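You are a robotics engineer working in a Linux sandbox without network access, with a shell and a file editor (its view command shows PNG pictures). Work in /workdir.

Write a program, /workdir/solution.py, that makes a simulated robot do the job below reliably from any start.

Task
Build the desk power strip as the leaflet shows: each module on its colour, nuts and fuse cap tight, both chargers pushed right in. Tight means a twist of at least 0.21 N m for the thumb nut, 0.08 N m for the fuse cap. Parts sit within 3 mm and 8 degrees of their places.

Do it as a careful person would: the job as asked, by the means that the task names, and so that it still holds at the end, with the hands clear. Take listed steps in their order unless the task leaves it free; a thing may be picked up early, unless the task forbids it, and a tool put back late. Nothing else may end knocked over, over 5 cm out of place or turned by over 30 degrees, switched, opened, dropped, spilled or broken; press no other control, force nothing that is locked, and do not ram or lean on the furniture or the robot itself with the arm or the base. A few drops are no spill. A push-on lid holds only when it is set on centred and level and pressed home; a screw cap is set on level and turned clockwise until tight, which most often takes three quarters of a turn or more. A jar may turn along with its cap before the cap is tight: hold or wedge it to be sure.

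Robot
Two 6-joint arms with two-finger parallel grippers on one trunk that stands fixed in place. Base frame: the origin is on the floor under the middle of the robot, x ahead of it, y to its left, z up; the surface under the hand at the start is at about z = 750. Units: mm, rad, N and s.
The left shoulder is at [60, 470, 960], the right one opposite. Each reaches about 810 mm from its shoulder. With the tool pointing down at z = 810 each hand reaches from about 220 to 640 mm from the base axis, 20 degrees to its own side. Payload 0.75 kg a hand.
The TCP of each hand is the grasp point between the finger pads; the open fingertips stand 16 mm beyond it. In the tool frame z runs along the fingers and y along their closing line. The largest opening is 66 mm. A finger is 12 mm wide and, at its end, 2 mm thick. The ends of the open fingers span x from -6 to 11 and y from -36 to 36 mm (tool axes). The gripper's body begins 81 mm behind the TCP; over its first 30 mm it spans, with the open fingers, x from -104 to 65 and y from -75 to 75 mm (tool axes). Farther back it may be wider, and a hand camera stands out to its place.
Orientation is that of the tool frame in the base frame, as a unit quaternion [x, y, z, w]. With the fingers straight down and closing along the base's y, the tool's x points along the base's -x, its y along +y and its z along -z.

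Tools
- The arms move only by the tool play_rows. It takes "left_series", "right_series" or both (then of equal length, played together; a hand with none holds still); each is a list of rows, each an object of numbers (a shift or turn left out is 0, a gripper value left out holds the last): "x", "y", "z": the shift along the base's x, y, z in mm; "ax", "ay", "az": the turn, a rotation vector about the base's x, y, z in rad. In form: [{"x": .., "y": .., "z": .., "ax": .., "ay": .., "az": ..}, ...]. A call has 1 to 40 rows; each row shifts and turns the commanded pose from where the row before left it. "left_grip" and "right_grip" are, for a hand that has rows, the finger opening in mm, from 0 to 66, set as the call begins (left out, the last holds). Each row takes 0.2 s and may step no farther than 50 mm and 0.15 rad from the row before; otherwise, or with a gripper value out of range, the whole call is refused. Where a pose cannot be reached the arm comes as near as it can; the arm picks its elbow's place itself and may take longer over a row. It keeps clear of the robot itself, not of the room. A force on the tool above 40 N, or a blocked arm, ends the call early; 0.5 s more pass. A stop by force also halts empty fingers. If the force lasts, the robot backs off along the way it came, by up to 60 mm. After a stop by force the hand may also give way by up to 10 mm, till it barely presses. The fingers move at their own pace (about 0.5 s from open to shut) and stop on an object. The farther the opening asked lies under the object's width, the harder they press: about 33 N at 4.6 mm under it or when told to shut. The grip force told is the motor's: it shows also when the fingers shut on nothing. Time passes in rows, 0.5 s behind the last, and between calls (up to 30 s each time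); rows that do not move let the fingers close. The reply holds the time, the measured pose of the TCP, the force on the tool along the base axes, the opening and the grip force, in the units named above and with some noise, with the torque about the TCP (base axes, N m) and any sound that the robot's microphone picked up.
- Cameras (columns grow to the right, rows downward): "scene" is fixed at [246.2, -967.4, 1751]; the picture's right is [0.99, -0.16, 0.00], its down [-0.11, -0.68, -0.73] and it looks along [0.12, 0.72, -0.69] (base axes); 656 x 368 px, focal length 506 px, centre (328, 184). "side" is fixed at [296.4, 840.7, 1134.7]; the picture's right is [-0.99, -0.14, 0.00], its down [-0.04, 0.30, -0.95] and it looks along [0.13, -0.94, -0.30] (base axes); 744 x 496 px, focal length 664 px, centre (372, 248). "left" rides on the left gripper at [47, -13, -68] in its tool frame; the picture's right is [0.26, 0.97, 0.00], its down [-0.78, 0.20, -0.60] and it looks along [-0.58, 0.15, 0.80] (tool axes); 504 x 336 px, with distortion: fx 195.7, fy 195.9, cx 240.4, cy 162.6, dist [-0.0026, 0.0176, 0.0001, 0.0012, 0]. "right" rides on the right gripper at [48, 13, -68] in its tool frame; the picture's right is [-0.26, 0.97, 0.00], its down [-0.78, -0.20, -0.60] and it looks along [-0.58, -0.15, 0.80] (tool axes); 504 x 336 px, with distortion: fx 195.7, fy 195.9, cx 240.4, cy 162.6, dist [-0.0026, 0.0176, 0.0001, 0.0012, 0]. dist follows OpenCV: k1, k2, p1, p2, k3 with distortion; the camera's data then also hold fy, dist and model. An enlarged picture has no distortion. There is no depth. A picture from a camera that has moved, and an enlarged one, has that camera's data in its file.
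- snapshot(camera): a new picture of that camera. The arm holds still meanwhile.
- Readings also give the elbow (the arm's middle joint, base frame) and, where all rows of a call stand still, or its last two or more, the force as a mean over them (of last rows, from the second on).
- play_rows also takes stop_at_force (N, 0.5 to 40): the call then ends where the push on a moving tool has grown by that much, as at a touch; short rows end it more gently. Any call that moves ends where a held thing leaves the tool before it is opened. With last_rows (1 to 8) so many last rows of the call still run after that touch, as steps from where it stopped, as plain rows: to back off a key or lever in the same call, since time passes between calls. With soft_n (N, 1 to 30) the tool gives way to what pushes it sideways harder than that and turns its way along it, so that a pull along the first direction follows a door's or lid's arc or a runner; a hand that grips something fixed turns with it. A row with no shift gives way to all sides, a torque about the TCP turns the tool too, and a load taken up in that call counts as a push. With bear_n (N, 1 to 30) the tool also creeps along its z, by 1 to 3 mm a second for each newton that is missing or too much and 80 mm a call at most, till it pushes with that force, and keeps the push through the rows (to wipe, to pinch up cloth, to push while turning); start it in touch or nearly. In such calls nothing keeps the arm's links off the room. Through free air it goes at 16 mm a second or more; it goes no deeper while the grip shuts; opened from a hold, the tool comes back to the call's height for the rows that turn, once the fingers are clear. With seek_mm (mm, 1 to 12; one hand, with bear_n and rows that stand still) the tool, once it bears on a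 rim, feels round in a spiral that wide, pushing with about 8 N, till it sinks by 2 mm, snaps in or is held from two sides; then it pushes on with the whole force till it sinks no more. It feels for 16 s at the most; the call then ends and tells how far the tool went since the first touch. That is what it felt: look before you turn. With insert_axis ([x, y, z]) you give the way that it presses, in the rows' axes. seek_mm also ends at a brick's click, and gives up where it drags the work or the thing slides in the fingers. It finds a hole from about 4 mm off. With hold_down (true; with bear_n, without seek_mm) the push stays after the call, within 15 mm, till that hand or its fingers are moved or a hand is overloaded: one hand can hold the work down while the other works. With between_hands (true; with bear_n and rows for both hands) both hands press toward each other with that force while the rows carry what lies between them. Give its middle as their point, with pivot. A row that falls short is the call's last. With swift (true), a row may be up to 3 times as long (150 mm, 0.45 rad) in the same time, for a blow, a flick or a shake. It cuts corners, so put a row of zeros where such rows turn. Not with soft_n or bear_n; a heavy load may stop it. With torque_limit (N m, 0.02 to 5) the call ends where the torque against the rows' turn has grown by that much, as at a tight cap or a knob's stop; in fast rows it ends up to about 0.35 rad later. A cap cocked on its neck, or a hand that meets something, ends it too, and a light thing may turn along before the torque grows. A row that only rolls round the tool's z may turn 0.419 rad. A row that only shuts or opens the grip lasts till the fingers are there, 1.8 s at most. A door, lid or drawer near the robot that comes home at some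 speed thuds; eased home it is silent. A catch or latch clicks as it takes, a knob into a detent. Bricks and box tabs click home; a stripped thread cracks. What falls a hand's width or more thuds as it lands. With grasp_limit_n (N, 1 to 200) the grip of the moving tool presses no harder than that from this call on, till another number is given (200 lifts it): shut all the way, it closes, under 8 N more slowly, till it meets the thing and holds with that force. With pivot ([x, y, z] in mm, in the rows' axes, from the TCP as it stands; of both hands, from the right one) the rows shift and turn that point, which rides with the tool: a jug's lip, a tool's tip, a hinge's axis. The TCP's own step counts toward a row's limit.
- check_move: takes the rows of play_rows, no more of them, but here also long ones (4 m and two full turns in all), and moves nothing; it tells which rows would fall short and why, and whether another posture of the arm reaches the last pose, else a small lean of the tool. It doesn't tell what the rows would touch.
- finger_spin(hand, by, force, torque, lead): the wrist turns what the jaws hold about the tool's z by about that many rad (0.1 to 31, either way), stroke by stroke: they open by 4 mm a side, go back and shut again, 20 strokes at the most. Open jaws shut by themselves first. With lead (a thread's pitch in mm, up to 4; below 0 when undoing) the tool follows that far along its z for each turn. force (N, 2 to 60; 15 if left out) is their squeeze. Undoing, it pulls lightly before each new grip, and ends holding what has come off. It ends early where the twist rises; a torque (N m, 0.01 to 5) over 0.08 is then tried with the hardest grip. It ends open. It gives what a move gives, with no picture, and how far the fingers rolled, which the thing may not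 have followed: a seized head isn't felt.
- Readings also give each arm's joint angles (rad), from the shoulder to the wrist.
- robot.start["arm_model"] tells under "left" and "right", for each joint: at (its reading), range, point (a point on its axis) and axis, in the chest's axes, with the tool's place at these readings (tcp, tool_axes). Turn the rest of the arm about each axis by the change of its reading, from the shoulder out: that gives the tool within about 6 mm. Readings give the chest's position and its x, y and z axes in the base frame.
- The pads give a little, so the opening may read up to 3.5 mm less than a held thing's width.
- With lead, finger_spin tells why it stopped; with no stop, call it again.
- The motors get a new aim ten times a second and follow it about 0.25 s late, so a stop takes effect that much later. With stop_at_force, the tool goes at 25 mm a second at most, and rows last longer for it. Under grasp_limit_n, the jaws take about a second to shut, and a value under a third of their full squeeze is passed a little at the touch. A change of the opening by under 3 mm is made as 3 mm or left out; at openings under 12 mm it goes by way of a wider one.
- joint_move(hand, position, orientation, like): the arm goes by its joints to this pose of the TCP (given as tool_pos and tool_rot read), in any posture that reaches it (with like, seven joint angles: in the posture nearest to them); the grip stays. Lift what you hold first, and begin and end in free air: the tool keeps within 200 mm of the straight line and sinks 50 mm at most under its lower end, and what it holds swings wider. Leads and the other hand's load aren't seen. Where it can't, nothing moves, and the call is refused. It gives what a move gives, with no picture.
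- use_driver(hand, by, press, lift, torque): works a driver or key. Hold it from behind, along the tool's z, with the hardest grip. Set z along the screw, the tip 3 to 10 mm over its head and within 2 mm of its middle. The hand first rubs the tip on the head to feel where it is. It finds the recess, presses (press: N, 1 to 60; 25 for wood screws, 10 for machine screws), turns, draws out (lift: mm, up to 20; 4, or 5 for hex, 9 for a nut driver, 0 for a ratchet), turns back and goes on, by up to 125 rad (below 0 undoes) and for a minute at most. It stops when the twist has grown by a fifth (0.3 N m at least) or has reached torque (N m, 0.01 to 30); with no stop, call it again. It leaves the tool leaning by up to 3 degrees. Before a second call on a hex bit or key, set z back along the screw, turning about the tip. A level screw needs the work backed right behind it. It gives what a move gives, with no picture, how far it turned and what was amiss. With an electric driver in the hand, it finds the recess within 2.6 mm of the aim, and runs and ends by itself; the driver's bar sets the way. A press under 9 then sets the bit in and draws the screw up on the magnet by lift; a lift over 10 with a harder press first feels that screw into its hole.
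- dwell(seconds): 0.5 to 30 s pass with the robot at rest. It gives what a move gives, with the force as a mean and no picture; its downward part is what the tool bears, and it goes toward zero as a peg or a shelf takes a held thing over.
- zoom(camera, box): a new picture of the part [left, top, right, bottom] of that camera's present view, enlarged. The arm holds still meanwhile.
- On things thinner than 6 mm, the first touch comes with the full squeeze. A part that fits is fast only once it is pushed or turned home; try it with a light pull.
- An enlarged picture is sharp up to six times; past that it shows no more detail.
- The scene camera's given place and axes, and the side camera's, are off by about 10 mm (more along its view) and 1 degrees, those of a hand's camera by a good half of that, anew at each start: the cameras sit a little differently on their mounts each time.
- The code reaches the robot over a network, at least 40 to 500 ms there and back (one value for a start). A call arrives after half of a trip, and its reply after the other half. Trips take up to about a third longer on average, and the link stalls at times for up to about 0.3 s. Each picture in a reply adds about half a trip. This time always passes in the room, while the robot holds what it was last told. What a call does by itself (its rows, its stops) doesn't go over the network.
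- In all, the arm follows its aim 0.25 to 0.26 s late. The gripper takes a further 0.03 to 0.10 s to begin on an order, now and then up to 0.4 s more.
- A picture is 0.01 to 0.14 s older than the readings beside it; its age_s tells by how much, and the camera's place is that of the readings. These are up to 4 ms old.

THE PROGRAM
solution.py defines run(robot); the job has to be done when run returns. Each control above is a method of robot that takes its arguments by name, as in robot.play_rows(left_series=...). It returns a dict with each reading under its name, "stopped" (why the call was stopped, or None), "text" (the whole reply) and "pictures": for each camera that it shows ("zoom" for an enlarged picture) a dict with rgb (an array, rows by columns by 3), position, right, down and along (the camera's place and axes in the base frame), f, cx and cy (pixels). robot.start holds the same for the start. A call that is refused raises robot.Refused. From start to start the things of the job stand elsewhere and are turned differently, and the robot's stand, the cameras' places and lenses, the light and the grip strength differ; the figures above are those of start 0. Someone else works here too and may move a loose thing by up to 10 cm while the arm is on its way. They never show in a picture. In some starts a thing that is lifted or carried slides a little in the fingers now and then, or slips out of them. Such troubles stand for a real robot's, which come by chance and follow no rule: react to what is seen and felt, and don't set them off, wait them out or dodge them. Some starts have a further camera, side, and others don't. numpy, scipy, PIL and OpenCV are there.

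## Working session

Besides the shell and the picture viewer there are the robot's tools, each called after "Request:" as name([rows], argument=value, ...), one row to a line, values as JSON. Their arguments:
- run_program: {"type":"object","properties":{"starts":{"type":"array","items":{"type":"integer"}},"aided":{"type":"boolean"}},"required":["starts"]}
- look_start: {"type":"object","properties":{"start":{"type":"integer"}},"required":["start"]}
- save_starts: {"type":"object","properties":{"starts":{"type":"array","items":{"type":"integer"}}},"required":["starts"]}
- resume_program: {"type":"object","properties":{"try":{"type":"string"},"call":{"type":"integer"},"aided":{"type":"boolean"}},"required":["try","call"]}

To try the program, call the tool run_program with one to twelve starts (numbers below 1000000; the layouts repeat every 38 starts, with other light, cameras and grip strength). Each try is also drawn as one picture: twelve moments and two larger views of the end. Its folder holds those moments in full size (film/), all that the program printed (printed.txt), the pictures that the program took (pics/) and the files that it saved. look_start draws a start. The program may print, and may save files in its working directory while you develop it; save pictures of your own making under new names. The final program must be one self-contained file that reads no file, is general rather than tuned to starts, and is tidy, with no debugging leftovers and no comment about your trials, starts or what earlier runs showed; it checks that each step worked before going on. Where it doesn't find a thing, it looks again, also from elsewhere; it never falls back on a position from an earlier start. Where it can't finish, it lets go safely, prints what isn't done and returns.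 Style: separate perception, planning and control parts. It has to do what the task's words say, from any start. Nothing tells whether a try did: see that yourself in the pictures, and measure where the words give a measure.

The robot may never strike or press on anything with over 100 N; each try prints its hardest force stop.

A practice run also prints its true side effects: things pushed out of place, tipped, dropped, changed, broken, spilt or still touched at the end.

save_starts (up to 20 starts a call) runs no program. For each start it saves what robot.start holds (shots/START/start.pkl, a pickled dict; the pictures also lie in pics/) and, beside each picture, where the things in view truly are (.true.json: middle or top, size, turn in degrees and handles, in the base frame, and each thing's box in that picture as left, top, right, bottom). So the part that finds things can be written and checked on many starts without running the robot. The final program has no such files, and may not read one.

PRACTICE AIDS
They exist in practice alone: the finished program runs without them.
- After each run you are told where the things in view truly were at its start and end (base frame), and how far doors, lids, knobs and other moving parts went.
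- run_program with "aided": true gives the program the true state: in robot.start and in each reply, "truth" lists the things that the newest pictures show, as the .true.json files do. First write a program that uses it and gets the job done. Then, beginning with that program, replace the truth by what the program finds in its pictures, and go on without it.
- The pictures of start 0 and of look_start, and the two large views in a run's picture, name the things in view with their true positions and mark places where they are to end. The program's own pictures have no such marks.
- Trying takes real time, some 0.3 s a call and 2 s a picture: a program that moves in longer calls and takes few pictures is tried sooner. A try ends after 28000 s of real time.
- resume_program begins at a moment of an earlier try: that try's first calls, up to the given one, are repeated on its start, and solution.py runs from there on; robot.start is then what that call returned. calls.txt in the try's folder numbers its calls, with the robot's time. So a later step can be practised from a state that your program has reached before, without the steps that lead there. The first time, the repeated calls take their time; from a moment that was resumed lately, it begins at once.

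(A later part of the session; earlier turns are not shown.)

```bash
cd /workdir; cat src/a_geom.py src/b_shape.py src/c_arm.py src/d_kit.py
```

```text
import collections
import copy
import functools
import itertools
import math

import cv2
import numpy as np
from scipy.spatial import ConvexHull
from scipy.spatial.transform import Rotation

cv2.setNumThreads(1)

# ======================================================================================
# Geometry. Lengths are in mm, angles in rad, poses are 4 x 4 matrices.
# ======================================================================================

EX, EY, EZ = np.eye(3)
DEG = math.pi / 180


def unit(v):
    v = np.asarray(v, float)
    return v / np.maximum(np.linalg.norm(v, axis=-1, keepdims=True), 1e-12)


def norm(v):
    return float(np.linalg.norm(v))


def cross(a, b):
    return a[..., [1, 2, 0]] * b[..., [2, 0, 1]] - a[..., [2, 0, 1]] * b[..., [1, 2, 0]]


def wrap(angle):
    return (angle + math.pi) % (2 * math.pi) - math.pi


def rot(vector):
    return cv2.Rodrigues(np.array(vector, float))[0]


def rotvec(matrix):
    return Rotation.from_matrix(matrix[:3, :3]).as_rotvec()


def angle_between(a, b):
    return math.acos(np.clip(unit(a) @ unit(b), -1, 1))


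def turn_onto(a, b):
    """The smallest rotation that takes the direction a to the direction b."""
    return rot(unit(np.cross(a, b)) * angle_between(a, b))


def pose(position=(0, 0, 0), rotation=None):
    out = np.eye(4)
    out[:3, 3] = position
    if rotation is not None:
        out[:3, :3] = rotation
    return out


def turn(vector):
    return pose(rotation=rot(vector))


def flat_pose(x, y, z, yaw):
    return pose((x, y, z), rot(EZ * yaw))


def inverse(T):
    return pose(-T[:3, :3].T @ T[:3, 3], T[:3, :3].T)


def apply(T, points):
    return np.asarray(points, float) @ T[:3, :3].T + T[:3, 3]


def shifted(T, by):
    return pose(T[:3, 3] + by, T[:3, :3])


def nudged(T, step):
    """T shifted by step[:3] and turned about its own origin by step[3:], in the outer axes."""
    return pose(T[:3, 3] + step[:3], rot(step[3:]) @ T[:3, :3])


def difference(goal, T):
    """The step that nudges T onto goal."""
    return np.r_[goal[:3, 3] - T[:3, 3], rotvec(goal[:3, :3] @ T[:3, :3].T)]


def yaw_of(T):
    return math.atan2(T[1, 0], T[0, 0])


def tilt_of(T):
    return angle_between(T[:3, 2], EZ)


# ======================================================================================
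# Shapes: the convex solids that a thing is made of, and the edges that a camera sees.
# ======================================================================================

class Shape:
    """Solids (as planes and as points on their skin) and edges (as weighted points)."""

    def __init__(self, spacing=1.5, grain=4.0):
        self.spacing, self.grain = spacing, grain
        self.rows = np.zeros((0, 14))
        self.outlines = []
        self.planes, self.firsts = np.zeros((0, 4)), []
        self.skin, self.normals = np.zeros((0, 3)), np.zeros((0, 3))
        self.centre, self.half, self.radius = np.zeros(3), np.zeros(3), 0.0

    def solid(self, corners):
        """The convex hull of the corners."""
        hull = ConvexHull(corners)
        _, distinct = np.unique(hull.equations.round(5) + 0.0, axis=0, return_index=True)
        self.firsts.append(len(self.planes))
        self.planes = np.vstack([self.planes, hull.equations[distinct]])
        points, normals = [], []
        for triangle, plane in zip(hull.points[hull.simplices], hull.equations):
            count = math.ceil(np.linalg.norm(triangle - triangle[[1, 2, 0]], axis=1).max() / self.grain)
            i, j = np.triu_indices(count + 1)
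            points.append(np.c_[i, j - i, count - j] @ triangle / count)
            normals.append(np.tile(plane[:3], (len(i), 1)))
        points, normals = np.vstack(points), np.vstack(normals)
        _, kept = np.unique(np.floor(points / self.grain), axis=0, return_index=True)
        self.skin = np.vstack([self.skin, points[kept], hull.points[hull.vertices]])
        self.normals = np.vstack([self.normals, normals[kept], np.zeros((len(hull.vertices), 3))])
        self._bound()

    def _bound(self):
        self.centre = (self.skin.min(0) + self.skin.max(0)) / 2
        self.half = self.skin.max(0) - self.centre
        self.radius = np.linalg.norm(self.skin - self.centre, axis=1).max()

    def join(self, other, at):
        """Takes in another shape, shifted to this place."""
        self.rows = np.vstack([self.rows, other.rows + np.r_[at, np.zeros(11)]])
        self.outlines += [(x + at[0], y + at[1], radius, low + at[2], high + at[2], weight)
                          for x, y, radius, low, high, weight in other.outlines]
        self.firsts += [len(self.planes) + first for first in other.firsts]
        self.planes = np.vstack([self.planes, other.planes - np.outer(other.planes[:, :3] @ at, (0, 0, 0, 1))])
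        self.skin, self.normals = np.vstack([self.skin, other.skin + at]), np.vstack([self.normals, other.normals])
        self._bound()

    def box(self, centre, size, rounding=0.0):
        signs = np.array(list(itertools.product((-1, 1), repeat=3)))
        half = np.array(size, float) / 2
        self.solid(np.vstack([centre + signs * (half - rounding * (1 - axis)) for axis in np.eye(3)]))

    def prism(self, x, y, radius, low, high):
        a = np.arange(16) * math.pi / 8
        rim = np.c_[x + radius * np.cos(a), y + radius * np.sin(a)]
        self.solid(np.vstack([np.c_[rim, np.full(16, z)] for z in (low, high)]))

    def _add_edge(self, points, tangents, weight, rounding=0.0, faces=(0, 0, 0, 0, 0, 0)):
        rows = np.zeros((len(points), 14))
        rows[:, :3], rows[:, 3:6], rows[:, 8:] = points, tangents, faces
        rows[:, 6], rows[:, 7] = weight, rounding
        if weight:
            self.rows = np.vstack([self.rows, rows])

    def line(self, a, b, weight=1.0, rounding=0.0, faces=(0, 0, 0, 0, 0, 0)):
        a, b = np.array(a, float), np.array(b, float)
        count = max(2, int(norm(b - a) / self.spacing))
        share = (np.arange(count) + 1.0) / (count + 1)
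        self._add_edge(a + share[:, None] * (b - a), unit(b - a), weight, rounding, faces)

    def rectangle(self, centre, size, weight=1.0):
        """A rectangle; one of its three sizes is zero."""
        u, v = [row for row in np.diag(size) / 2 if row.any()]
        corners = [centre + i * u + j * v for i, j in ((-1, -1), (1, -1), (1, 1), (-1, 1))]
        for k in range(4):
            self.line(corners[k - 1], corners[k], weight)

    def ring(self, centre, radius, weight=1.0):
        count = max(16, int(2 * math.pi * radius / self.spacing))
        a = np.arange(count) * 2 * math.pi / count
        cos, sin = np.cos(a), np.sin(a)
        self._add_edge(centre + radius * np.c_[cos, sin, 0 * a], np.c_[-sin, cos, 0 * a], weight)

    def frame(self, centre, size, rounding=0.0, top=1.0, sides=1.0, bottom=1.0):
        """The twelve edges of a box, weighted by where they lie."""
        half = np.array(size, float) / 2 - rounding
        for axis, s, t in itertools.product(range(3), (-1, 1), (-1, 1)):
            along = np.eye(3)[axis]
            n1, n2 = s * np.eye(3)[axis - 1], t * np.eye(3)[axis - 2]
            middle = centre + (n1 + n2) * half
            weight = sides if axis == 2 else top if (n1 + n2)[2] > 0 else bottom
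            self.line(middle - along * half, middle + along * half, weight, rounding, np.r_[n1, n2])

    def block(self, centre, size, rounding=0.0, **weights):
        self.box(centre, size, rounding)
        self.frame(centre, size, rounding, **weights)

    def tube(self, x, y, radius, low, high, top=1.0, sides=1.0, bottom=1.0):
        """An upright cylinder with its two rims and its outline."""
        self.prism(x, y, radius, low, high)
        self.ring((x, y, high), radius, top)
        self.ring((x, y, low), radius, bottom)
        self.outlines.append((x, y, radius, low, high, sides))

    def edges(self, eye):
        """Points, tangents and weights of the edges as they appear from eye (shape's frame)."""
        rows = self.rows
        points, tangents, weights = rows[:, :3].copy(), rows[:, 3:6], rows[:, 6].copy()
        soft = rows[:, 7] > 0
        if soft.any():
            sight, n1, n2 = eye - points[soft], rows[soft, 8:11], rows[soft, 11:14]
            outline = ((sight * n1).sum(1) > 0) != ((sight * n2).sum(1) > 0)
            out = unit(cross(tangents[soft], sight))
            out *= np.sign((out * (n1 + n2)).sum(1))[:, None]
            points[soft] += np.where(outline[:, None], out, unit(n1 + n2)) * rows[soft, 7:8]
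            weights[soft] *= np.where(outline, 1.0, 0.3 / (1 + rows[soft, 7]))
        for x, y, radius, low, high, weight in self.outlines:
            away = eye[:2] - (x, y)
            spread = math.acos(min(1.0, radius / max(norm(away), 1e-6)))
            count = max(2, int((high - low) / self.spacing))
            z = low + (high - low) * (np.arange(count) + 1.0) / (count + 1)
            for a in math.atan2(away[1], away[0]) + np.array([-spread, spread]):
                line = np.c_[0 * z + x + radius * math.cos(a), 0 * z + y + radius * math.sin(a), z]
                points = np.vstack([points, line])
                tangents = np.vstack([tangents, np.tile(EZ, (count, 1))])
                weights = np.r_[weights, np.full(count, weight if spread > 0.2 else 0.0)]
        return points, tangents, weights

    def gap(self, points, enough):
        """How near the points come to the solids (below zero inside of one), up to enough."""
        points = points[(np.abs(points - self.centre) < self.half + enough).all(1)]
        if not len(points):
            return enough
        heights = points @ self.planes[:, :3].T + self.planes[:, 3]
        return min(enough, np.maximum.reduceat(heights, self.firsts, axis=1).min())

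    def hides(self, points, eye, grow):
        """Which of the points are hidden from eye by the solids, each grown by so much."""
        hidden = np.zeros(len(points), bool)
        rays = eye - points
        share = np.clip(((self.centre - points) * rays).sum(1) / (rays * rays).sum(1), 0, 1)
        near = np.linalg.norm(points + share[:, None] * rays - self.centre, axis=1) < self.radius + grow + 1
        if near.any():
            height = points[near] @ self.planes[:, :3].T + (self.planes[:, 3] - grow)
            rise = rays[near] @ self.planes[:, :3].T
            crossing = -height / np.where(np.abs(rise) < 1e-9, 1e-9, rise)
            enter = np.maximum.reduceat(np.where(rise <= -1e-9, crossing, 0), self.firsts, axis=1)
            leave = np.minimum.reduceat(np.where(rise > -1e-9, crossing, 1), self.firsts, axis=1)
            hidden[near] = (np.maximum(enter, 0) < np.minimum(leave, 1)).any(1)
        return hidden


# ======================================================================================
# The arms' kinematics.
# ======================================================================================

SIDES = ("left", "right")
SHOULDER = {"left": np.array([60.0, 470.0, 960.0]), "right": np.array([60.0, -470.0, 960.0])}
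JOINT_SIGN = {"left": np.array([-1, 1, 1, -1, 1, -1]), "right": np.ones(6)}
JOINT_LOW = np.array([-3.054, -1.815, 0.2, -3.054, -1.83, -3.054])
JOINT_HIGH = np.array([3.054, 1.222, 3.107, 3.054, 2.2, 3.054])
ELBOW = np.array([59.55, 0.0, 300.0])
FOREARM, HAND = 300.0, 199.7
UPPER_ARM, ELBOW_BEND = math.hypot(ELBOW[0], ELBOW[2]), math.atan2(ELBOW[0], ELBOW[2])


def about_y(angle):
    c, s = math.cos(angle), math.sin(angle)
    return np.array([[c, 0, s], [0, 1, 0], [-s, 0, c]])


def about_z(angle):
    c, s = math.cos(angle), math.sin(angle)
    return np.array([[c, -s, 0], [s, c, 0], [0, 0, 1]])


def chain(side, q):
    """The tool's pose at the joint angles q, a point on each joint's axis, and the axes."""
    waist = about_z(q[0])
    upper = waist @ about_y(q[1])
    fore = upper @ about_y(q[2]) @ about_z(q[3])
    hand = fore @ about_y(q[4]) @ about_z(q[5])
    elbow = SHOULDER[side] + upper @ ELBOW
    wrist = elbow + FOREARM * fore[:, 2]
    points = np.array([SHOULDER[side], SHOULDER[side], elbow, wrist, wrist, wrist])
    axes = np.array([EZ, waist[:, 1], waist[:, 1], fore[:, 2], fore[:, 1], hand[:, 2]])
    return pose(wrist + HAND * hand[:, 2], hand), points, axes


def forward(side, q):
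    return chain(side, q)[0]


def jacobian(side, q, point):
    """How a point that rides with the tool shifts and turns with each joint."""
    _, points, axes = chain(side, q)
    return np.vstack([np.cross(axes, point - points).T, axes.T])


def stretch(side, T):
    """The distance from the shoulder to the wrist when the tool is at T."""
    return norm(T[:3, 3] - HAND * T[:3, 2] - SHOULDER[side])


def joints_for(side, T):
    """The joint angles (elbow up, wrist bent down) that put the tool at T, or as near as can be."""
    w = T[:3, 3] - HAND * T[:3, 2] - SHOULDER[side]
    cosine = (w @ w - UPPER_ARM ** 2 - FOREARM ** 2) / (2 * UPPER_ARM * FOREARM)
    bend = math.acos(min(1.0, max(-1.0, cosine)))
    waist = math.atan2(w[1], w[0])
    lift = (math.atan2(math.hypot(w[0], w[1]), w[2])
            - math.atan2(FOREARM * math.sin(bend), UPPER_ARM + FOREARM * math.cos(bend)))
    R = (about_z(waist) @ about_y(lift + bend)).T @ T[:3, :3]
    return np.array([waist, lift - ELBOW_BEND, bend + ELBOW_BEND, math.atan2(R[1, 2], R[0, 2]),
                     math.acos(min(1.0, max(-1.0, R[2, 2]))), math.atan2(R[2, 1], -R[2, 0])])


# ======================================================================================
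# The kit and the robot as shapes. A part's frame has its origin under its middle.
# ======================================================================================

TABLE_Z, BOARD_Z = 750.0, 756.0
BOARD_SIZE = np.array([800.0, 340.0])
POCKETS = {"fuse module": [-140.0], "switch module": [-84.0], "socket module": [-28.0, 28.0],
           "charging module": [84.0], "network module": [140.0]}
POCKET_XS = sorted(x for xs in POCKETS.values() for x in xs)
POCKET_FLOOR, HOUSING_TOP, STUD_X, STUD_TOP = 14.2, 34.0, 195.0, 64.0
MODULE_TOP, NECK_TOP, COVER_THICKNESS = 34.0, 48.0, 12.0
PIN_Y, PIN_LENGTH = 9.5, 14.0
ON_BOARD = {"housing": (0, 35, 0), "cover": (0, 130, 0), "fuse": (270, 10, 0)}
CHARGER_STANDS = ((270, 95), (345, 95))


def board_shape():
    """The board with the stands of the chargers and the fuse."""
    shape = Shape(6.0, 60.0)
    shape.block((0, 0, -3), (*BOARD_SIZE, 6), 1.0, top=2.0, sides=0, bottom=0.6)
    shape.spacing, shape.grain = 3.0, 8.0
    for x, y in CHARGER_STANDS:
        shape.block((x, y, 8), (36, 44, 16), top=0.7, sides=0.7, bottom=0.4)
    shape.tube(*ON_BOARD["fuse"][:2], 9.7, 0, 10, bottom=0.5)
    return shape


def ladder(shape, opening, low, high):
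    """The bars of a frame with six openings."""
    middle, height = (low + high) / 2, high - low
    for sign in (-1, 1):
        shape.box((0, sign * (29 + opening[1] / 2) / 2, middle), (430, 29 - opening[1] / 2, height))
    ends = [-215] + [x + sign * opening[0] / 2 for x in POCKET_XS for sign in (-1, 1)] + [215]
    for a, b in zip(ends[::2], ends[1::2]):
        shape.box(((a + b) / 2, 0, middle), (b - a, 58, height))


def housing_shape():
    shape = Shape(3.0, 8.0)
    ladder(shape, (43.4, 46), 2.5, HOUSING_TOP)
    shape.box((0, 0, POCKET_FLOOR / 2 + 1.25), (430, 58, POCKET_FLOOR - 2.5))
    shape.frame((0, 0, HOUSING_TOP / 2 + 1.25), (430, 58, HOUSING_TOP - 2.5), sides=0.3, bottom=0.3)
    for x in POCKET_XS:
        shape.rectangle(np.array((x, 0, POCKET_FLOOR + 0.1)), (24, 24, 0), 2.0)
        shape.rectangle(np.array((x, 0, POCKET_FLOOR + 0.1)), (43.3, 45.9, 0), 0.2)
        shape.rectangle(np.array((x, 0, HOUSING_TOP)), (45, 48.3, 0), 0.3)
        shape.rectangle(np.array((x, -29.2, 18)), (26.3, 0, 9), 1.5)
    for x in (-STUD_X, STUD_X):
        shape.tube(x, 0, 4, HOUSING_TOP, STUD_TOP - 1, top=0, bottom=0.3)
        shape.ring((x, 0, STUD_TOP), 3, 0.5)
    return shape


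def cover_shape():
    shape = Shape(3.0, 8.0)
    ladder(shape, (37.1, 41.2), 0, COVER_THICKNESS)
    shape.frame((0, 0, COVER_THICKNESS / 2), (430, 58, COVER_THICKNESS), sides=0.6, bottom=0.4)
    for x in POCKET_XS:
        shape.rectangle(np.array((x, 0, COVER_THICKNESS)), (37.1, 41.2, 0))
    for x in (-STUD_X, STUD_X):
        shape.ring((x, 0, COVER_THICKNESS), 5, 1.5)
    return shape


def module_shape(kind):
    shape = Shape()
    shape.box((0, 0, 9.8), (42, 45, 19.6))
    shape.frame((0, 0, 10.8), (42, 45, 17.6), 0.5, bottom=0.5)
    shape.block((0, 0, 25), (35, 38, 18), 1.2, bottom=0)
    face = np.array((0, 0, MODULE_TOP + 0.1))
    if kind == "fuse module":
        shape.tube(0, 0, 8, MODULE_TOP, NECK_TOP - 0.6, top=0)
        shape.ring((0, 0, NECK_TOP), 7.4, 0.5)
        shape.ring((0, 0, NECK_TOP), 3.9)
    if kind == "switch module":
        shape.rectangle(face, (18, 28, 0))
        shape.block(face + 1.4 * EZ, (14, 24, 3), 0.5, sides=0, bottom=0)
    if kind == "socket module":
        shape.ring(face, 16.3, 0.3)
    for sign in (-1, 1):
        if kind == "socket module":
            shape.ring(face + sign * PIN_Y * EY, 2.4, 2.0)
        if kind == "charging module":
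            shape.rectangle(face + sign * 9 * EY, (13.3, 6, 0))
        if kind == "network module":
            shape.rectangle(face + sign * 9.4 * EY, (14.7, 11.9, 0))
    return shape


def nut_shape():
    shape = Shape(1.2)
    shape.tube(0, 0, 14, 6, 16.3, top=0, bottom=0.5)
    shape.tube(0, 0, 8.5, 0, 6, top=0, bottom=0.5)
    shape.ring((0, 0, 17), 13.3)
    shape.ring((0, 0, 17), 4.15, 1.5)
    shape.ring((0, 0, 0), 4.15)
    return shape


def fuse_shape():
    shape = Shape(0.8, 2.0)
    shape.tube(0, 0, 3.15, 0, 32, top=1.5, bottom=1.5)
    for z in (6, 26):
        shape.ring((0, 0, z), 3.15, 0.5)
    return shape


def cap_shape():
    shape = Shape(1.2)
    shape.tube(0, 0, 13, 0, 33, top=0.5)
    shape.prism(0, 0, 11.2, 33, 36)
    shape.ring((0, 0, 36), 11.2)
    shape.ring((0, 0, 0), 8.6)
    return shape


def charger_shape():
    shape = Shape(1.2)
    shape.block((0, 0, PIN_LENGTH + 20), (26, 36, 40), 4.0)
    shape.rectangle(np.array((0, 0, PIN_LENGTH + 40.1)), (4.2, 9.2, 0), 2.0)
    for y in (-PIN_Y, PIN_Y):
        shape.tube(0, y, 2, 1, PIN_LENGTH, top=0, bottom=0.5)
    return shape


def finger_shape(sign):
    """The finger on this side of the tool's y, as it stands when the jaws are shut."""
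    slices = [[(x, sign * y, z) for x in xs for y in ys] for z, xs, ys in (
        (16, (-2, 8.7), (0, 1.3)), (-27, (-24, 19.5), (4.3, 25)), (-36, (-28.5, 28), (5.2, 27.5)),
        (-46, (-32, 29.5), (6, 28)), (-56, (-27, 24), (7, 28)), (-81, (-26, 19), (7, 28)))]
    shape = Shape()
    shape.solid(np.vstack(slices[:2]))
    shape.grain = 9.0
    shape.solid(np.vstack(slices[1:5]))
    shape.solid(np.vstack(slices[4:]))
    return shape


def palm_shape(side):
    """The gripper's rail, body, camera and bracket, in the tool's frame."""
    shape = Shape(grain=14.0)
    shape.box((2.5, 0, -96), (66, 150, 30))
    shape.box((0, 0, -165), (66, 80, 110))
    shape.box((55, -13 if side == "left" else 13, -80), (24, 24, 24))
    shape.solid([(x, y, z) for y in (-25, 25) for x, z in ((-104, -112), (-90, -84), (-30, -115),
                                                         (-30, -145), (-62, -145))])
    return shape


def link_shape(length):
    shape = Shape(grain=25.0)
    shape.box((0, 0, length / 2), (64, 76, length + 60), 10.0)
    return shape


def kit_shape():
    """The board with the housing on it."""
    shape = board_shape()
    shape.join(housing_shape(), np.array(ON_BOARD["housing"], float))
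    return shape


def trunk_shape():
    """The plate that the arms stand on, and its post."""
    shape = Shape(grain=400.0)
    shape.box((-30, 0, 805), (420, 1220, 60))
    shape.prism(-200, 0, 45, 835, 1400)
    return shape


def foot_shape():
    """The base of an arm, about its shoulder."""
    shape = Shape(grain=400.0)
    shape.prism(0, 0, 80, -127, 30)
    return shape


SHAPES = {"board": board_shape(), "kit": kit_shape(), "housing": housing_shape(),
          "cover": cover_shape(), "nut": nut_shape(), "fuse": fuse_shape(), "cap": cap_shape(),
          "charger": charger_shape(), **{kind: module_shape(kind) for kind in POCKETS}}
FINGERS = {sign: finger_shape(sign) for sign in (-1, 1)}
PALMS = {side: palm_shape(side) for side in SIDES}
LINK = link_shape(FOREARM)
TRUNK = (trunk_shape(), np.eye(4))
FEET = {side: (foot_shape(), pose(SHOULDER[side])) for side in SIDES}


def gripper_bodies(side, tool, opening):
    """The two fingers and the palm, each as a shape with its pose."""
    fingers = [(FINGERS[sign], shifted(tool, tool[:3, 1] * sign * opening / 2)) for sign in (-1, 1)]
    return fingers + [(PALMS[side], tool)]


def link_bodies(side, q):
    """The forearm and the upper arm."""
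    _, points, axes = chain(side, q)
    bodies = []
    for a, b, across in ((points[2], points[3], axes[4]), (points[1], points[2], axes[1])):
        along = unit(b - a)
        bodies.append((LINK, pose(a, np.c_[cross(across, along), across, along])))
    return bodies


def arm_bodies(side, q, opening):
    return gripper_bodies(side, forward(side, q), opening) + link_bodies(side, q)
```

```bash
cd /workdir; cat src/e_vision.py src/f_rig.py
```

```text
# ======================================================================================
# Perception: pictures, and poses fitted to the edges in them.
# ======================================================================================

class View:
    """A picture, the camera's pose, and the bodies of the robot that stand in the way."""

    def __init__(self, picture, camera):
        self.camera = camera
        self.rgb = picture["rgb"]
        self.size = np.array(self.rgb.shape[1::-1])
        axes = np.c_[picture["right"], picture["down"], picture["along"]]
        self.read = pose(picture["position"], Rotation.from_matrix(axes).as_matrix())
        self.pose = self.read
        self.focal = np.array([picture["f"], picture.get("fy", picture["f"])])
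        self.centre = np.array([picture["cx"], picture["cy"]]) - 0.5
        self.dist = picture.get("dist")
        self.joints, self.openings = {}, {}
        self.robot = []

    @property
    def eye(self):
        return self.pose[:3, 3]

    def smooth(self):
        return cv2.GaussianBlur(self.rgb.astype(np.float32), (0, 0), 0.7)

    def field(self, blur):
        """Where edges are and which way they run: the gradient's doubled angle, blurred."""
        gx, gy = cv2.Sobel(self.smooth, -1, 1, 0) / 8, cv2.Sobel(self.smooth, -1, 0, 1) / 8
        xx, yy, xy = (gx * gx).sum(2), (gy * gy).sum(2), (gx * gy).sum(2)
        return cv2.GaussianBlur(np.dstack([xx - yy, 2 * xy]) / (xx + yy + 25)[..., None], (0, 0), blur)

    def project(self, points):
        """Pixels of points; what lies behind the camera lands far outside the picture."""
        local = (points - self.eye) @ self.pose[:3, :3]
        depth = local[..., 2:]
        flat = np.where(depth > 5, np.clip(local[..., :2] / np.maximum(depth, 5), -9, 9), 9)
        if self.dist is not None:
            k1, k2, p1, p2, k3 = self.dist
            x, y = flat[..., :1], flat[..., 1:]
            r2 = np.minimum(x * x + y * y, 4)
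            skew = np.concatenate([2 * p1 * x * y + p2 * (r2 + 2 * x * x),
                                   p1 * (r2 + 2 * y * y) + 2 * p2 * x * y], -1)
            flat = flat * (1 + r2 * (k1 + r2 * (k2 + r2 * k3))) + skew
        return flat * self.focal + self.centre

    def inside(self, pixels, border=2):
        return ((pixels >= border) & (pixels <= self.size - 1 - border)).all(-1)

    def look_up(self, image, pixels):
        """The image's values at the pixels, zero outside of it."""
        index = np.clip(np.rint(pixels).astype(int), 0, self.size - 1)
        values = image[index[..., 1], index[..., 0]]
        return values * self.inside(pixels, 0).reshape(values.shape[:pixels.ndim - 1] + (1,) * (image.ndim - 2))

    def scale(self, point):
        """Pixels a millimetre at this point."""
        return self.focal[0] / max(20.0, (point - self.eye) @ self.pose[:3, 2])

    def shows(self, points, others=(), margin=1.5):
        """Which points are in the picture, with neither the robot nor the other bodies before them."""
        shown = self.inside(self.project(points))
        for bodies, grow in ((self.robot, margin), (others, -0.1)):
            for shape, T in bodies:
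                if shown.any():
                    back = inverse(T)
                    shown[shown] = ~shape.hides(apply(back, points[shown]), apply(back, self.eye), grow)
        return shown


def visible_edges(view, shape, T, others=(), margin=1.5, most=400):
    """Places, tangents and weights of the shape's edge points that the view shows."""
    eye = apply(inverse(T), view.eye)
    points, tangents, weights = shape.edges(eye)
    kept = np.flatnonzero((weights > 0) & view.inside(view.project(apply(T, points))))
    kept = kept[::1 + len(kept) // (2 * most)]
    kept = kept[~shape.hides(points[kept], eye, -0.15)]
    kept = kept[view.shows(apply(T, points[kept]), others, margin)]
    return apply(T, points[kept]), tangents[kept] @ T[:3, :3].T, weights[kept]


class Match:
    """For each visible edge point of a shape, the nearest edges in the picture, across it."""

    def __init__(self, view, shape, T, reach, others=(), margin=1.5):
        """reach is how far to search, in pixels."""
        self.view = view
        self.points, tangents, self.weights = visible_edges(view, shape, T, others, margin)
        self.count = len(self.points)
        self.across = unit(cross(self.points - view.eye, tangents))
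        if self.count:
            self._measure(tangents, reach)

    def _measure(self, tangents, reach):
        view = self.view
        pixels = view.project(self.points)
        along = unit(view.project(self.points + 0.1 * tangents) - pixels)
        normal = np.c_[-along[:, 1], along[:, 0]]
        gain = ((view.project(self.points + 0.1 * self.across) - pixels) * normal).sum(1) / 0.1
        self.across *= np.sign(gain)[:, None]
        self.gain = np.maximum(np.abs(gain), 1e-3)
        step = 0.5 if reach < 8 else 1.0
        offsets = np.arange(-reach - 2 * step, reach + 2.1 * step, step)
        profile = 0
        for slide in (-1.5, 0, 1.5):
            at = ((pixels + slide * along)[:, None] + offsets[:, None] * normal[:, None]).astype(np.float32)
            profile += cv2.remap(view.smooth, at[..., 0], at[..., 1], cv2.INTER_LINEAR,
                                 borderMode=cv2.BORDER_REPLICATE) / 3
        slope = np.linalg.norm(profile[:, 2:] - profile[:, :-2], axis=2) / (2 * step)
        before, here, after = slope[:, :-2], slope[:, 1:-1], slope[:, 2:]
        peaks = np.where((here >= before) & (here > after), here, 0)
        best = np.argsort(-peaks, axis=1)[:, :4]
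        shift = 0.5 * step * (before - after) / np.minimum(before - 2 * here + after, -1e-6)
        self.offsets = np.take_along_axis(offsets[2:-2] + np.clip(shift, -step, step), best, 1)
        self.strengths = np.clip((np.take_along_axis(peaks, best, 1) - 1.5) / 8, 0, 1) ** 0.5

    def rates(self, centre):
        """Pixels that each point moves across its edge as the shape shifts and turns about centre."""
        return np.c_[self.across, cross(self.points - centre, self.across)] * self.gain[:, None]

    def weigh(self, moved, width):
        """The offsets left to the likeliest edges once the points have moved, and the trust in them."""
        left = self.offsets - moved[:, None]
        trust = self.strengths / (1 + (left / (width + 0.12 * self.gain[:, None])) ** 2) ** 2
        rows, best = np.arange(self.count), trust.argmax(1)
        return left[rows, best], trust[rows, best]

    def precision(self):
        """Each point's weight as a measurement; the points of one picture err together."""
        return self.weights / (0.35 ** 2 + (0.12 * self.gain) ** 2) * min(1.0, 40 / self.weights.sum())


def solve(terms, information, offset, widths):
    """The step of the unknowns that best fits the matches, given their prior.

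    A term is a match and how far its points move with each unknown. Returns the step, its
    information, and the share of the edges that then lie on edges in the pictures.
    """
    step = np.zeros(len(offset))
    for width in widths:
        total, pull, found, count = information.copy(), -information @ (offset + step), 0.0, 1e-9
        for match, rates in terms:
            left, trust = match.weigh(rates @ step, width)
            weighted = rates.T * (trust * match.precision())
            total += weighted @ rates
            pull += weighted @ left
            share = min(1.0, 60 / match.weights.sum())
            found += share * match.weights @ match.weigh(rates @ step, 1.2)[1]
            count += share * match.weights.sum()
        step += np.linalg.solve(total, pull)
    return step, total, found / count


Fit = collections.namedtuple("Fit", "pose support spread count")
JITTER = 1.2e-3


def fit_pose(shape, T, views, sigma, reach, others=(), centre=None, axes=None, margin=1.5, start=None):
    """Fits a shape's pose to the views.

    The prior is T with the standard deviations sigma (shift, turn; in the given axes) about
    centre, a point of the shape. The search begins at start and reaches so many millimetres.
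    The result's spread is the covariance of that shift and turn in the base's axes.
    """
    pivot = pose(shape.centre if centre is None else centre)
    prior = T @ pivot
    now = prior if start is None else start @ pivot
    frame = np.kron(np.eye(2), np.eye(3) if axes is None else axes)
    information = np.diag(np.r_[np.zeros(6), np.full(2 * len(views), JITTER ** -2)])
    information[:6, :6] = frame @ np.diag(np.array(sigma, float) ** -2) @ frame.T
    for share in (1.0, 0.6, 0.3, 0.0):
        terms, widest = [], 0
        for k, view in enumerate(views):
            pixels = min(24.0, 2.5 + share * reach * view.scale(now[:3, 3]))
            match = Match(view, shape, now @ inverse(pivot), pixels, others, margin)
            if match.count > 3:
                rates = np.zeros((match.count, len(information)))
                rates[:, :6] = match.rates(now[:3, 3])
                rates[:, 6 + 2 * k:8 + 2 * k] = match.rates(view.eye)[:, 3:] @ view.pose[:3, :2]
                terms.append((match, rates))
                widest = max(widest, pixels)
        offset = np.r_[difference(now, prior), np.zeros(2 * len(views))]
        step, total, support = solve(terms, information, offset, np.geomspace(max(widest, 1), 0.9 + share, 6))
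        now = nudged(now, step[:6])
    count = sum(match.count for match, _ in terms)
    return Fit(now @ inverse(pivot), support, np.linalg.inv(total)[:6, :6], count)


# ======================================================================================
# Perception: what the readings of the arms and the cameras are off by.
# ======================================================================================

def tool_reading(reply, side):
    return pose(reply[side + "_tool_pos"], Rotation.from_quat(reply[side + "_tool_rot"]).as_matrix())


class Rig:
    """The errors of each arm's joint zeros and camera mount, and of the fixed cameras' poses."""

    BLOCKS = {"left": slice(0, 12), "right": slice(12, 24), "scene": slice(24, 30), "side": slice(30, 36)}
    ARM_SIGMA = np.r_[np.array([0.5, 0.5, 0.5, 2.0, 2.0, 3.5]) * DEG, 5, 5, 5, np.full(3, 0.5 * DEG)]
    FIXED_SIGMA = np.r_[15, 15, 25, np.full(3, 1.2 * DEG)]
    SIGMA = np.r_[ARM_SIGMA, ARM_SIGMA, FIXED_SIGMA, FIXED_SIGMA]
    PLANAR = np.eye(6)[:, [0, 1, 5]]

    def __init__(self, start):
        self.errors = np.zeros(len(self.SIGMA))
        self.mounts = {side: inverse(tool_reading(start, side)) @ View(start["pictures"][side], side).read
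                       for side in SIDES}

    def zeros(self, side):
        return self.errors[self.BLOCKS[side]][:6]

    def mount(self, side):
        """The hand camera's true pose in the tool's frame."""
        return self.mounts[side] @ nudged(np.eye(4), self.errors[self.BLOCKS[side]][6:])

    def view(self, picture, camera, readings):
        view = View(picture, camera)
        for side in SIDES:
            tool = view.read @ inverse(self.mounts[side]) if side == camera else tool_reading(readings, side)
            view.joints[side] = joints_for(side, tool)
            view.openings[side] = readings[side + "_opening"]
        self.place(view)
        return view

    def tool(self, view, side):
        """Where a hand was when the picture was taken."""
        return forward(side, view.joints[side] + self.zeros(side))

    def place(self, view):
        """Gives a view its true pose and the robot's bodies, as far as they are known by now."""
        if view.camera in SIDES:
            view.pose = self.tool(view, view.camera) @ self.mount(view.camera)
        else:
            view.pose = view.read @ nudged(np.eye(4), self.errors[self.BLOCKS[view.camera]])
        view.robot = [TRUNK, *FEET.values()]
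        for side in SIDES:
            bodies = arm_bodies(side, view.joints[side] + self.zeros(side), view.openings[side])
            view.robot += bodies[:2] if side == view.camera else bodies

    def _rates(self, view):
        """How the camera shifts and turns about its eye with each of the errors."""
        rates = np.zeros((6, len(self.errors)))
        block = np.kron(np.eye(2), view.pose[:3, :3])
        if view.camera in SIDES:
            q = view.joints[view.camera] + self.zeros(view.camera)
            block = np.c_[jacobian(view.camera, q, view.eye), block]
        rates[:, self.BLOCKS[view.camera]] = block
        return rates

    def agree_with(self, locks, board):
        """Sets the errors so that the views, each locked onto the kit by itself, agree on the board."""
        size = len(self.errors)
        prior = np.diag(np.r_[self.SIGMA, 100, 100, 0.3] ** -2.0)
        for width in (100, 30, 10, 5, 3, 3):
            total, pull = prior.copy(), -prior @ np.r_[self.errors, 0, 0, 0]
            for view, in_kit in locks:
                self.place(view)
                left = difference(board @ in_kit, view.pose)
                carried = np.eye(6)
                carried[:3, 5] = cross(EZ, view.eye - board[:3, 3])
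                rates = np.c_[self._rates(view), -carried @ self.PLANAR]
                reach = norm(view.eye - board[:3, 3]) / 300
                weights = np.repeat([1.5 * reach ** 2, 0.005 * reach], 3) ** -2.0
                weights /= 1 + weights @ left ** 2 / width ** 2
                total += rates.T * weights @ rates
                pull += rates.T * weights @ left
            step = np.linalg.solve(total, pull)
            self.errors += step[:size]
            board = nudged(board, self.PLANAR @ step[size:])
        return board

    def adjust(self, views, parts, reach):
        """Fits the errors, and the places of parts that lie flat, to all edges in the views."""
        size = len(self.errors)
        sigma = np.r_[self.SIGMA, np.tile([20, 20, 0.05], len(parts)), np.full(2 * len(views), JITTER / 2)]
        terms = []
        for k, view in enumerate(views):
            self.place(view)
            for n, part in enumerate(parts):
                others = [other.body for other in parts if other is not part and other.kind != "board"]
                match = Match(view, part.shape, part.pose, reach, others, 1.0 + reach / 3)
                if match.count > 10:
                    about_eye = match.rates(view.eye)
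                    rates = np.zeros((match.count, len(sigma)))
                    rates[:, :size] = -about_eye @ self._rates(view)
                    rates[:, size + 3 * n:][:, :3] = match.rates(part.pose[:3, 3]) @ self.PLANAR
                    rates[:, size + 3 * len(parts) + 2 * k:][:, :2] = about_eye[:, 3:] @ view.pose[:3, :2]
                    terms.append((match, rates))
        offset = np.r_[self.errors, np.zeros(len(sigma) - size)]
        step, _, support = solve(terms, np.diag(sigma ** -2.0), offset, np.geomspace(reach, reach / 3, 4))
        self.errors += step[:size]
        for n, part in enumerate(parts):
            part.pose = nudged(part.pose, self.PLANAR @ step[size + 3 * n:][:3])
        for view in views:
            self.place(view)
        return support


def greenness(rgb):
    """How much each pixel looks like the board."""
    r, g, b = np.moveaxis(np.log(cv2.blur(rgb, (3, 3)).astype(np.float32) + 8), -1, 0)
    return np.clip((np.minimum(g - r, 3 * (g - b)) - 0.12) / 0.15, 0, 1)


def rough_board(views):
    """The board's pose, within a few centimetres, from where the views show green on the table."""
    cell, xs, ys = 10.0, np.arange(-200, 1100, 10.0), np.arange(-900, 900, 10.0)
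    grid = np.stack(np.meshgrid(xs, ys, [BOARD_Z], indexing="ij"), -1).reshape(-1, 3)
    votes = 0
    for view in views:
        green = view.look_up(greenness(view.rgb), view.project(grid))
        votes = votes + np.where(view.shows(grid, margin=8.0), green - 0.3, 0)
    votes = votes.reshape(len(xs), len(ys)).astype(np.float32)
    offsets = np.stack(np.meshgrid(*[np.arange(-45, 46) * cell] * 2, indexing="ij"), -1)
    found = []
    for yaw in np.arange(-120, -59, 2) * DEG:
        within = (np.abs(offsets @ about_z(yaw)[:2, :2]) < BOARD_SIZE / 2).all(-1).astype(np.float32)
        score = cv2.filter2D(votes, -1, within, borderType=cv2.BORDER_CONSTANT)
        i, j = np.unravel_index(score.argmax(), score.shape)
        found.append((score[i, j], xs[i], ys[j], yaw))
    _, x, y, yaw = max(found)
    return flat_pose(x, y, BOARD_Z, yaw)


def lock_on_kit(view, board, spread):
    """The camera's pose in the board's frame if the view shows the kit, searched for within spread."""
    kit = SHAPES["kit"]
    points, tangents, weights = visible_edges(view, kit, board, margin=6.0, most=150)
    if len(points) < 30:
        return None
    along = unit(view.project(points + tangents) - view.project(points))
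    expected = np.c_[along[:, 1] ** 2 - along[:, 0] ** 2, -2 * along[:, 0] * along[:, 1]] * weights[:, None]
    steps = np.linspace(-spread, spread, 19)
    turns = np.array(list(itertools.product(steps, steps, steps[::3]))) @ view.pose[:3, :3].T
    turned = (points - view.eye) @ Rotation.from_rotvec(turns).as_matrix().transpose(0, 2, 1) + view.eye
    field = view.field(round(max(1.5, 0.1 * spread * view.focal[0])))
    scores = (view.look_up(field, view.project(turned)) * expected).sum((1, 2))

    def refined(start):
        return fit_pose(kit, start, [view], np.repeat([25, 0.06], 3), 0.05 * norm(points.mean(0) - view.eye),
                        centre=apply(inverse(start), view.eye), margin=6.0)

    fits = []
    for _ in range(3):
        best = turns[scores.argmax()]
        scores[np.linalg.norm(turns - best, axis=1) < spread / 2.5] = -np.inf
        fits.append(refined(pose(view.eye) @ turn(best) @ pose(-view.eye) @ board))
    best = max(fits, key=lambda fit: fit.support).pose
    fits += [refined(best @ pose(sign * (POCKET_XS[1] - POCKET_XS[0]) * EX)) for sign in (-1, 1)]
    fit = max(fits, key=lambda fit: fit.support)
    return inverse(fit.pose) @ view.pose if fit.support > 0.45 and fit.count > 80 else None
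```

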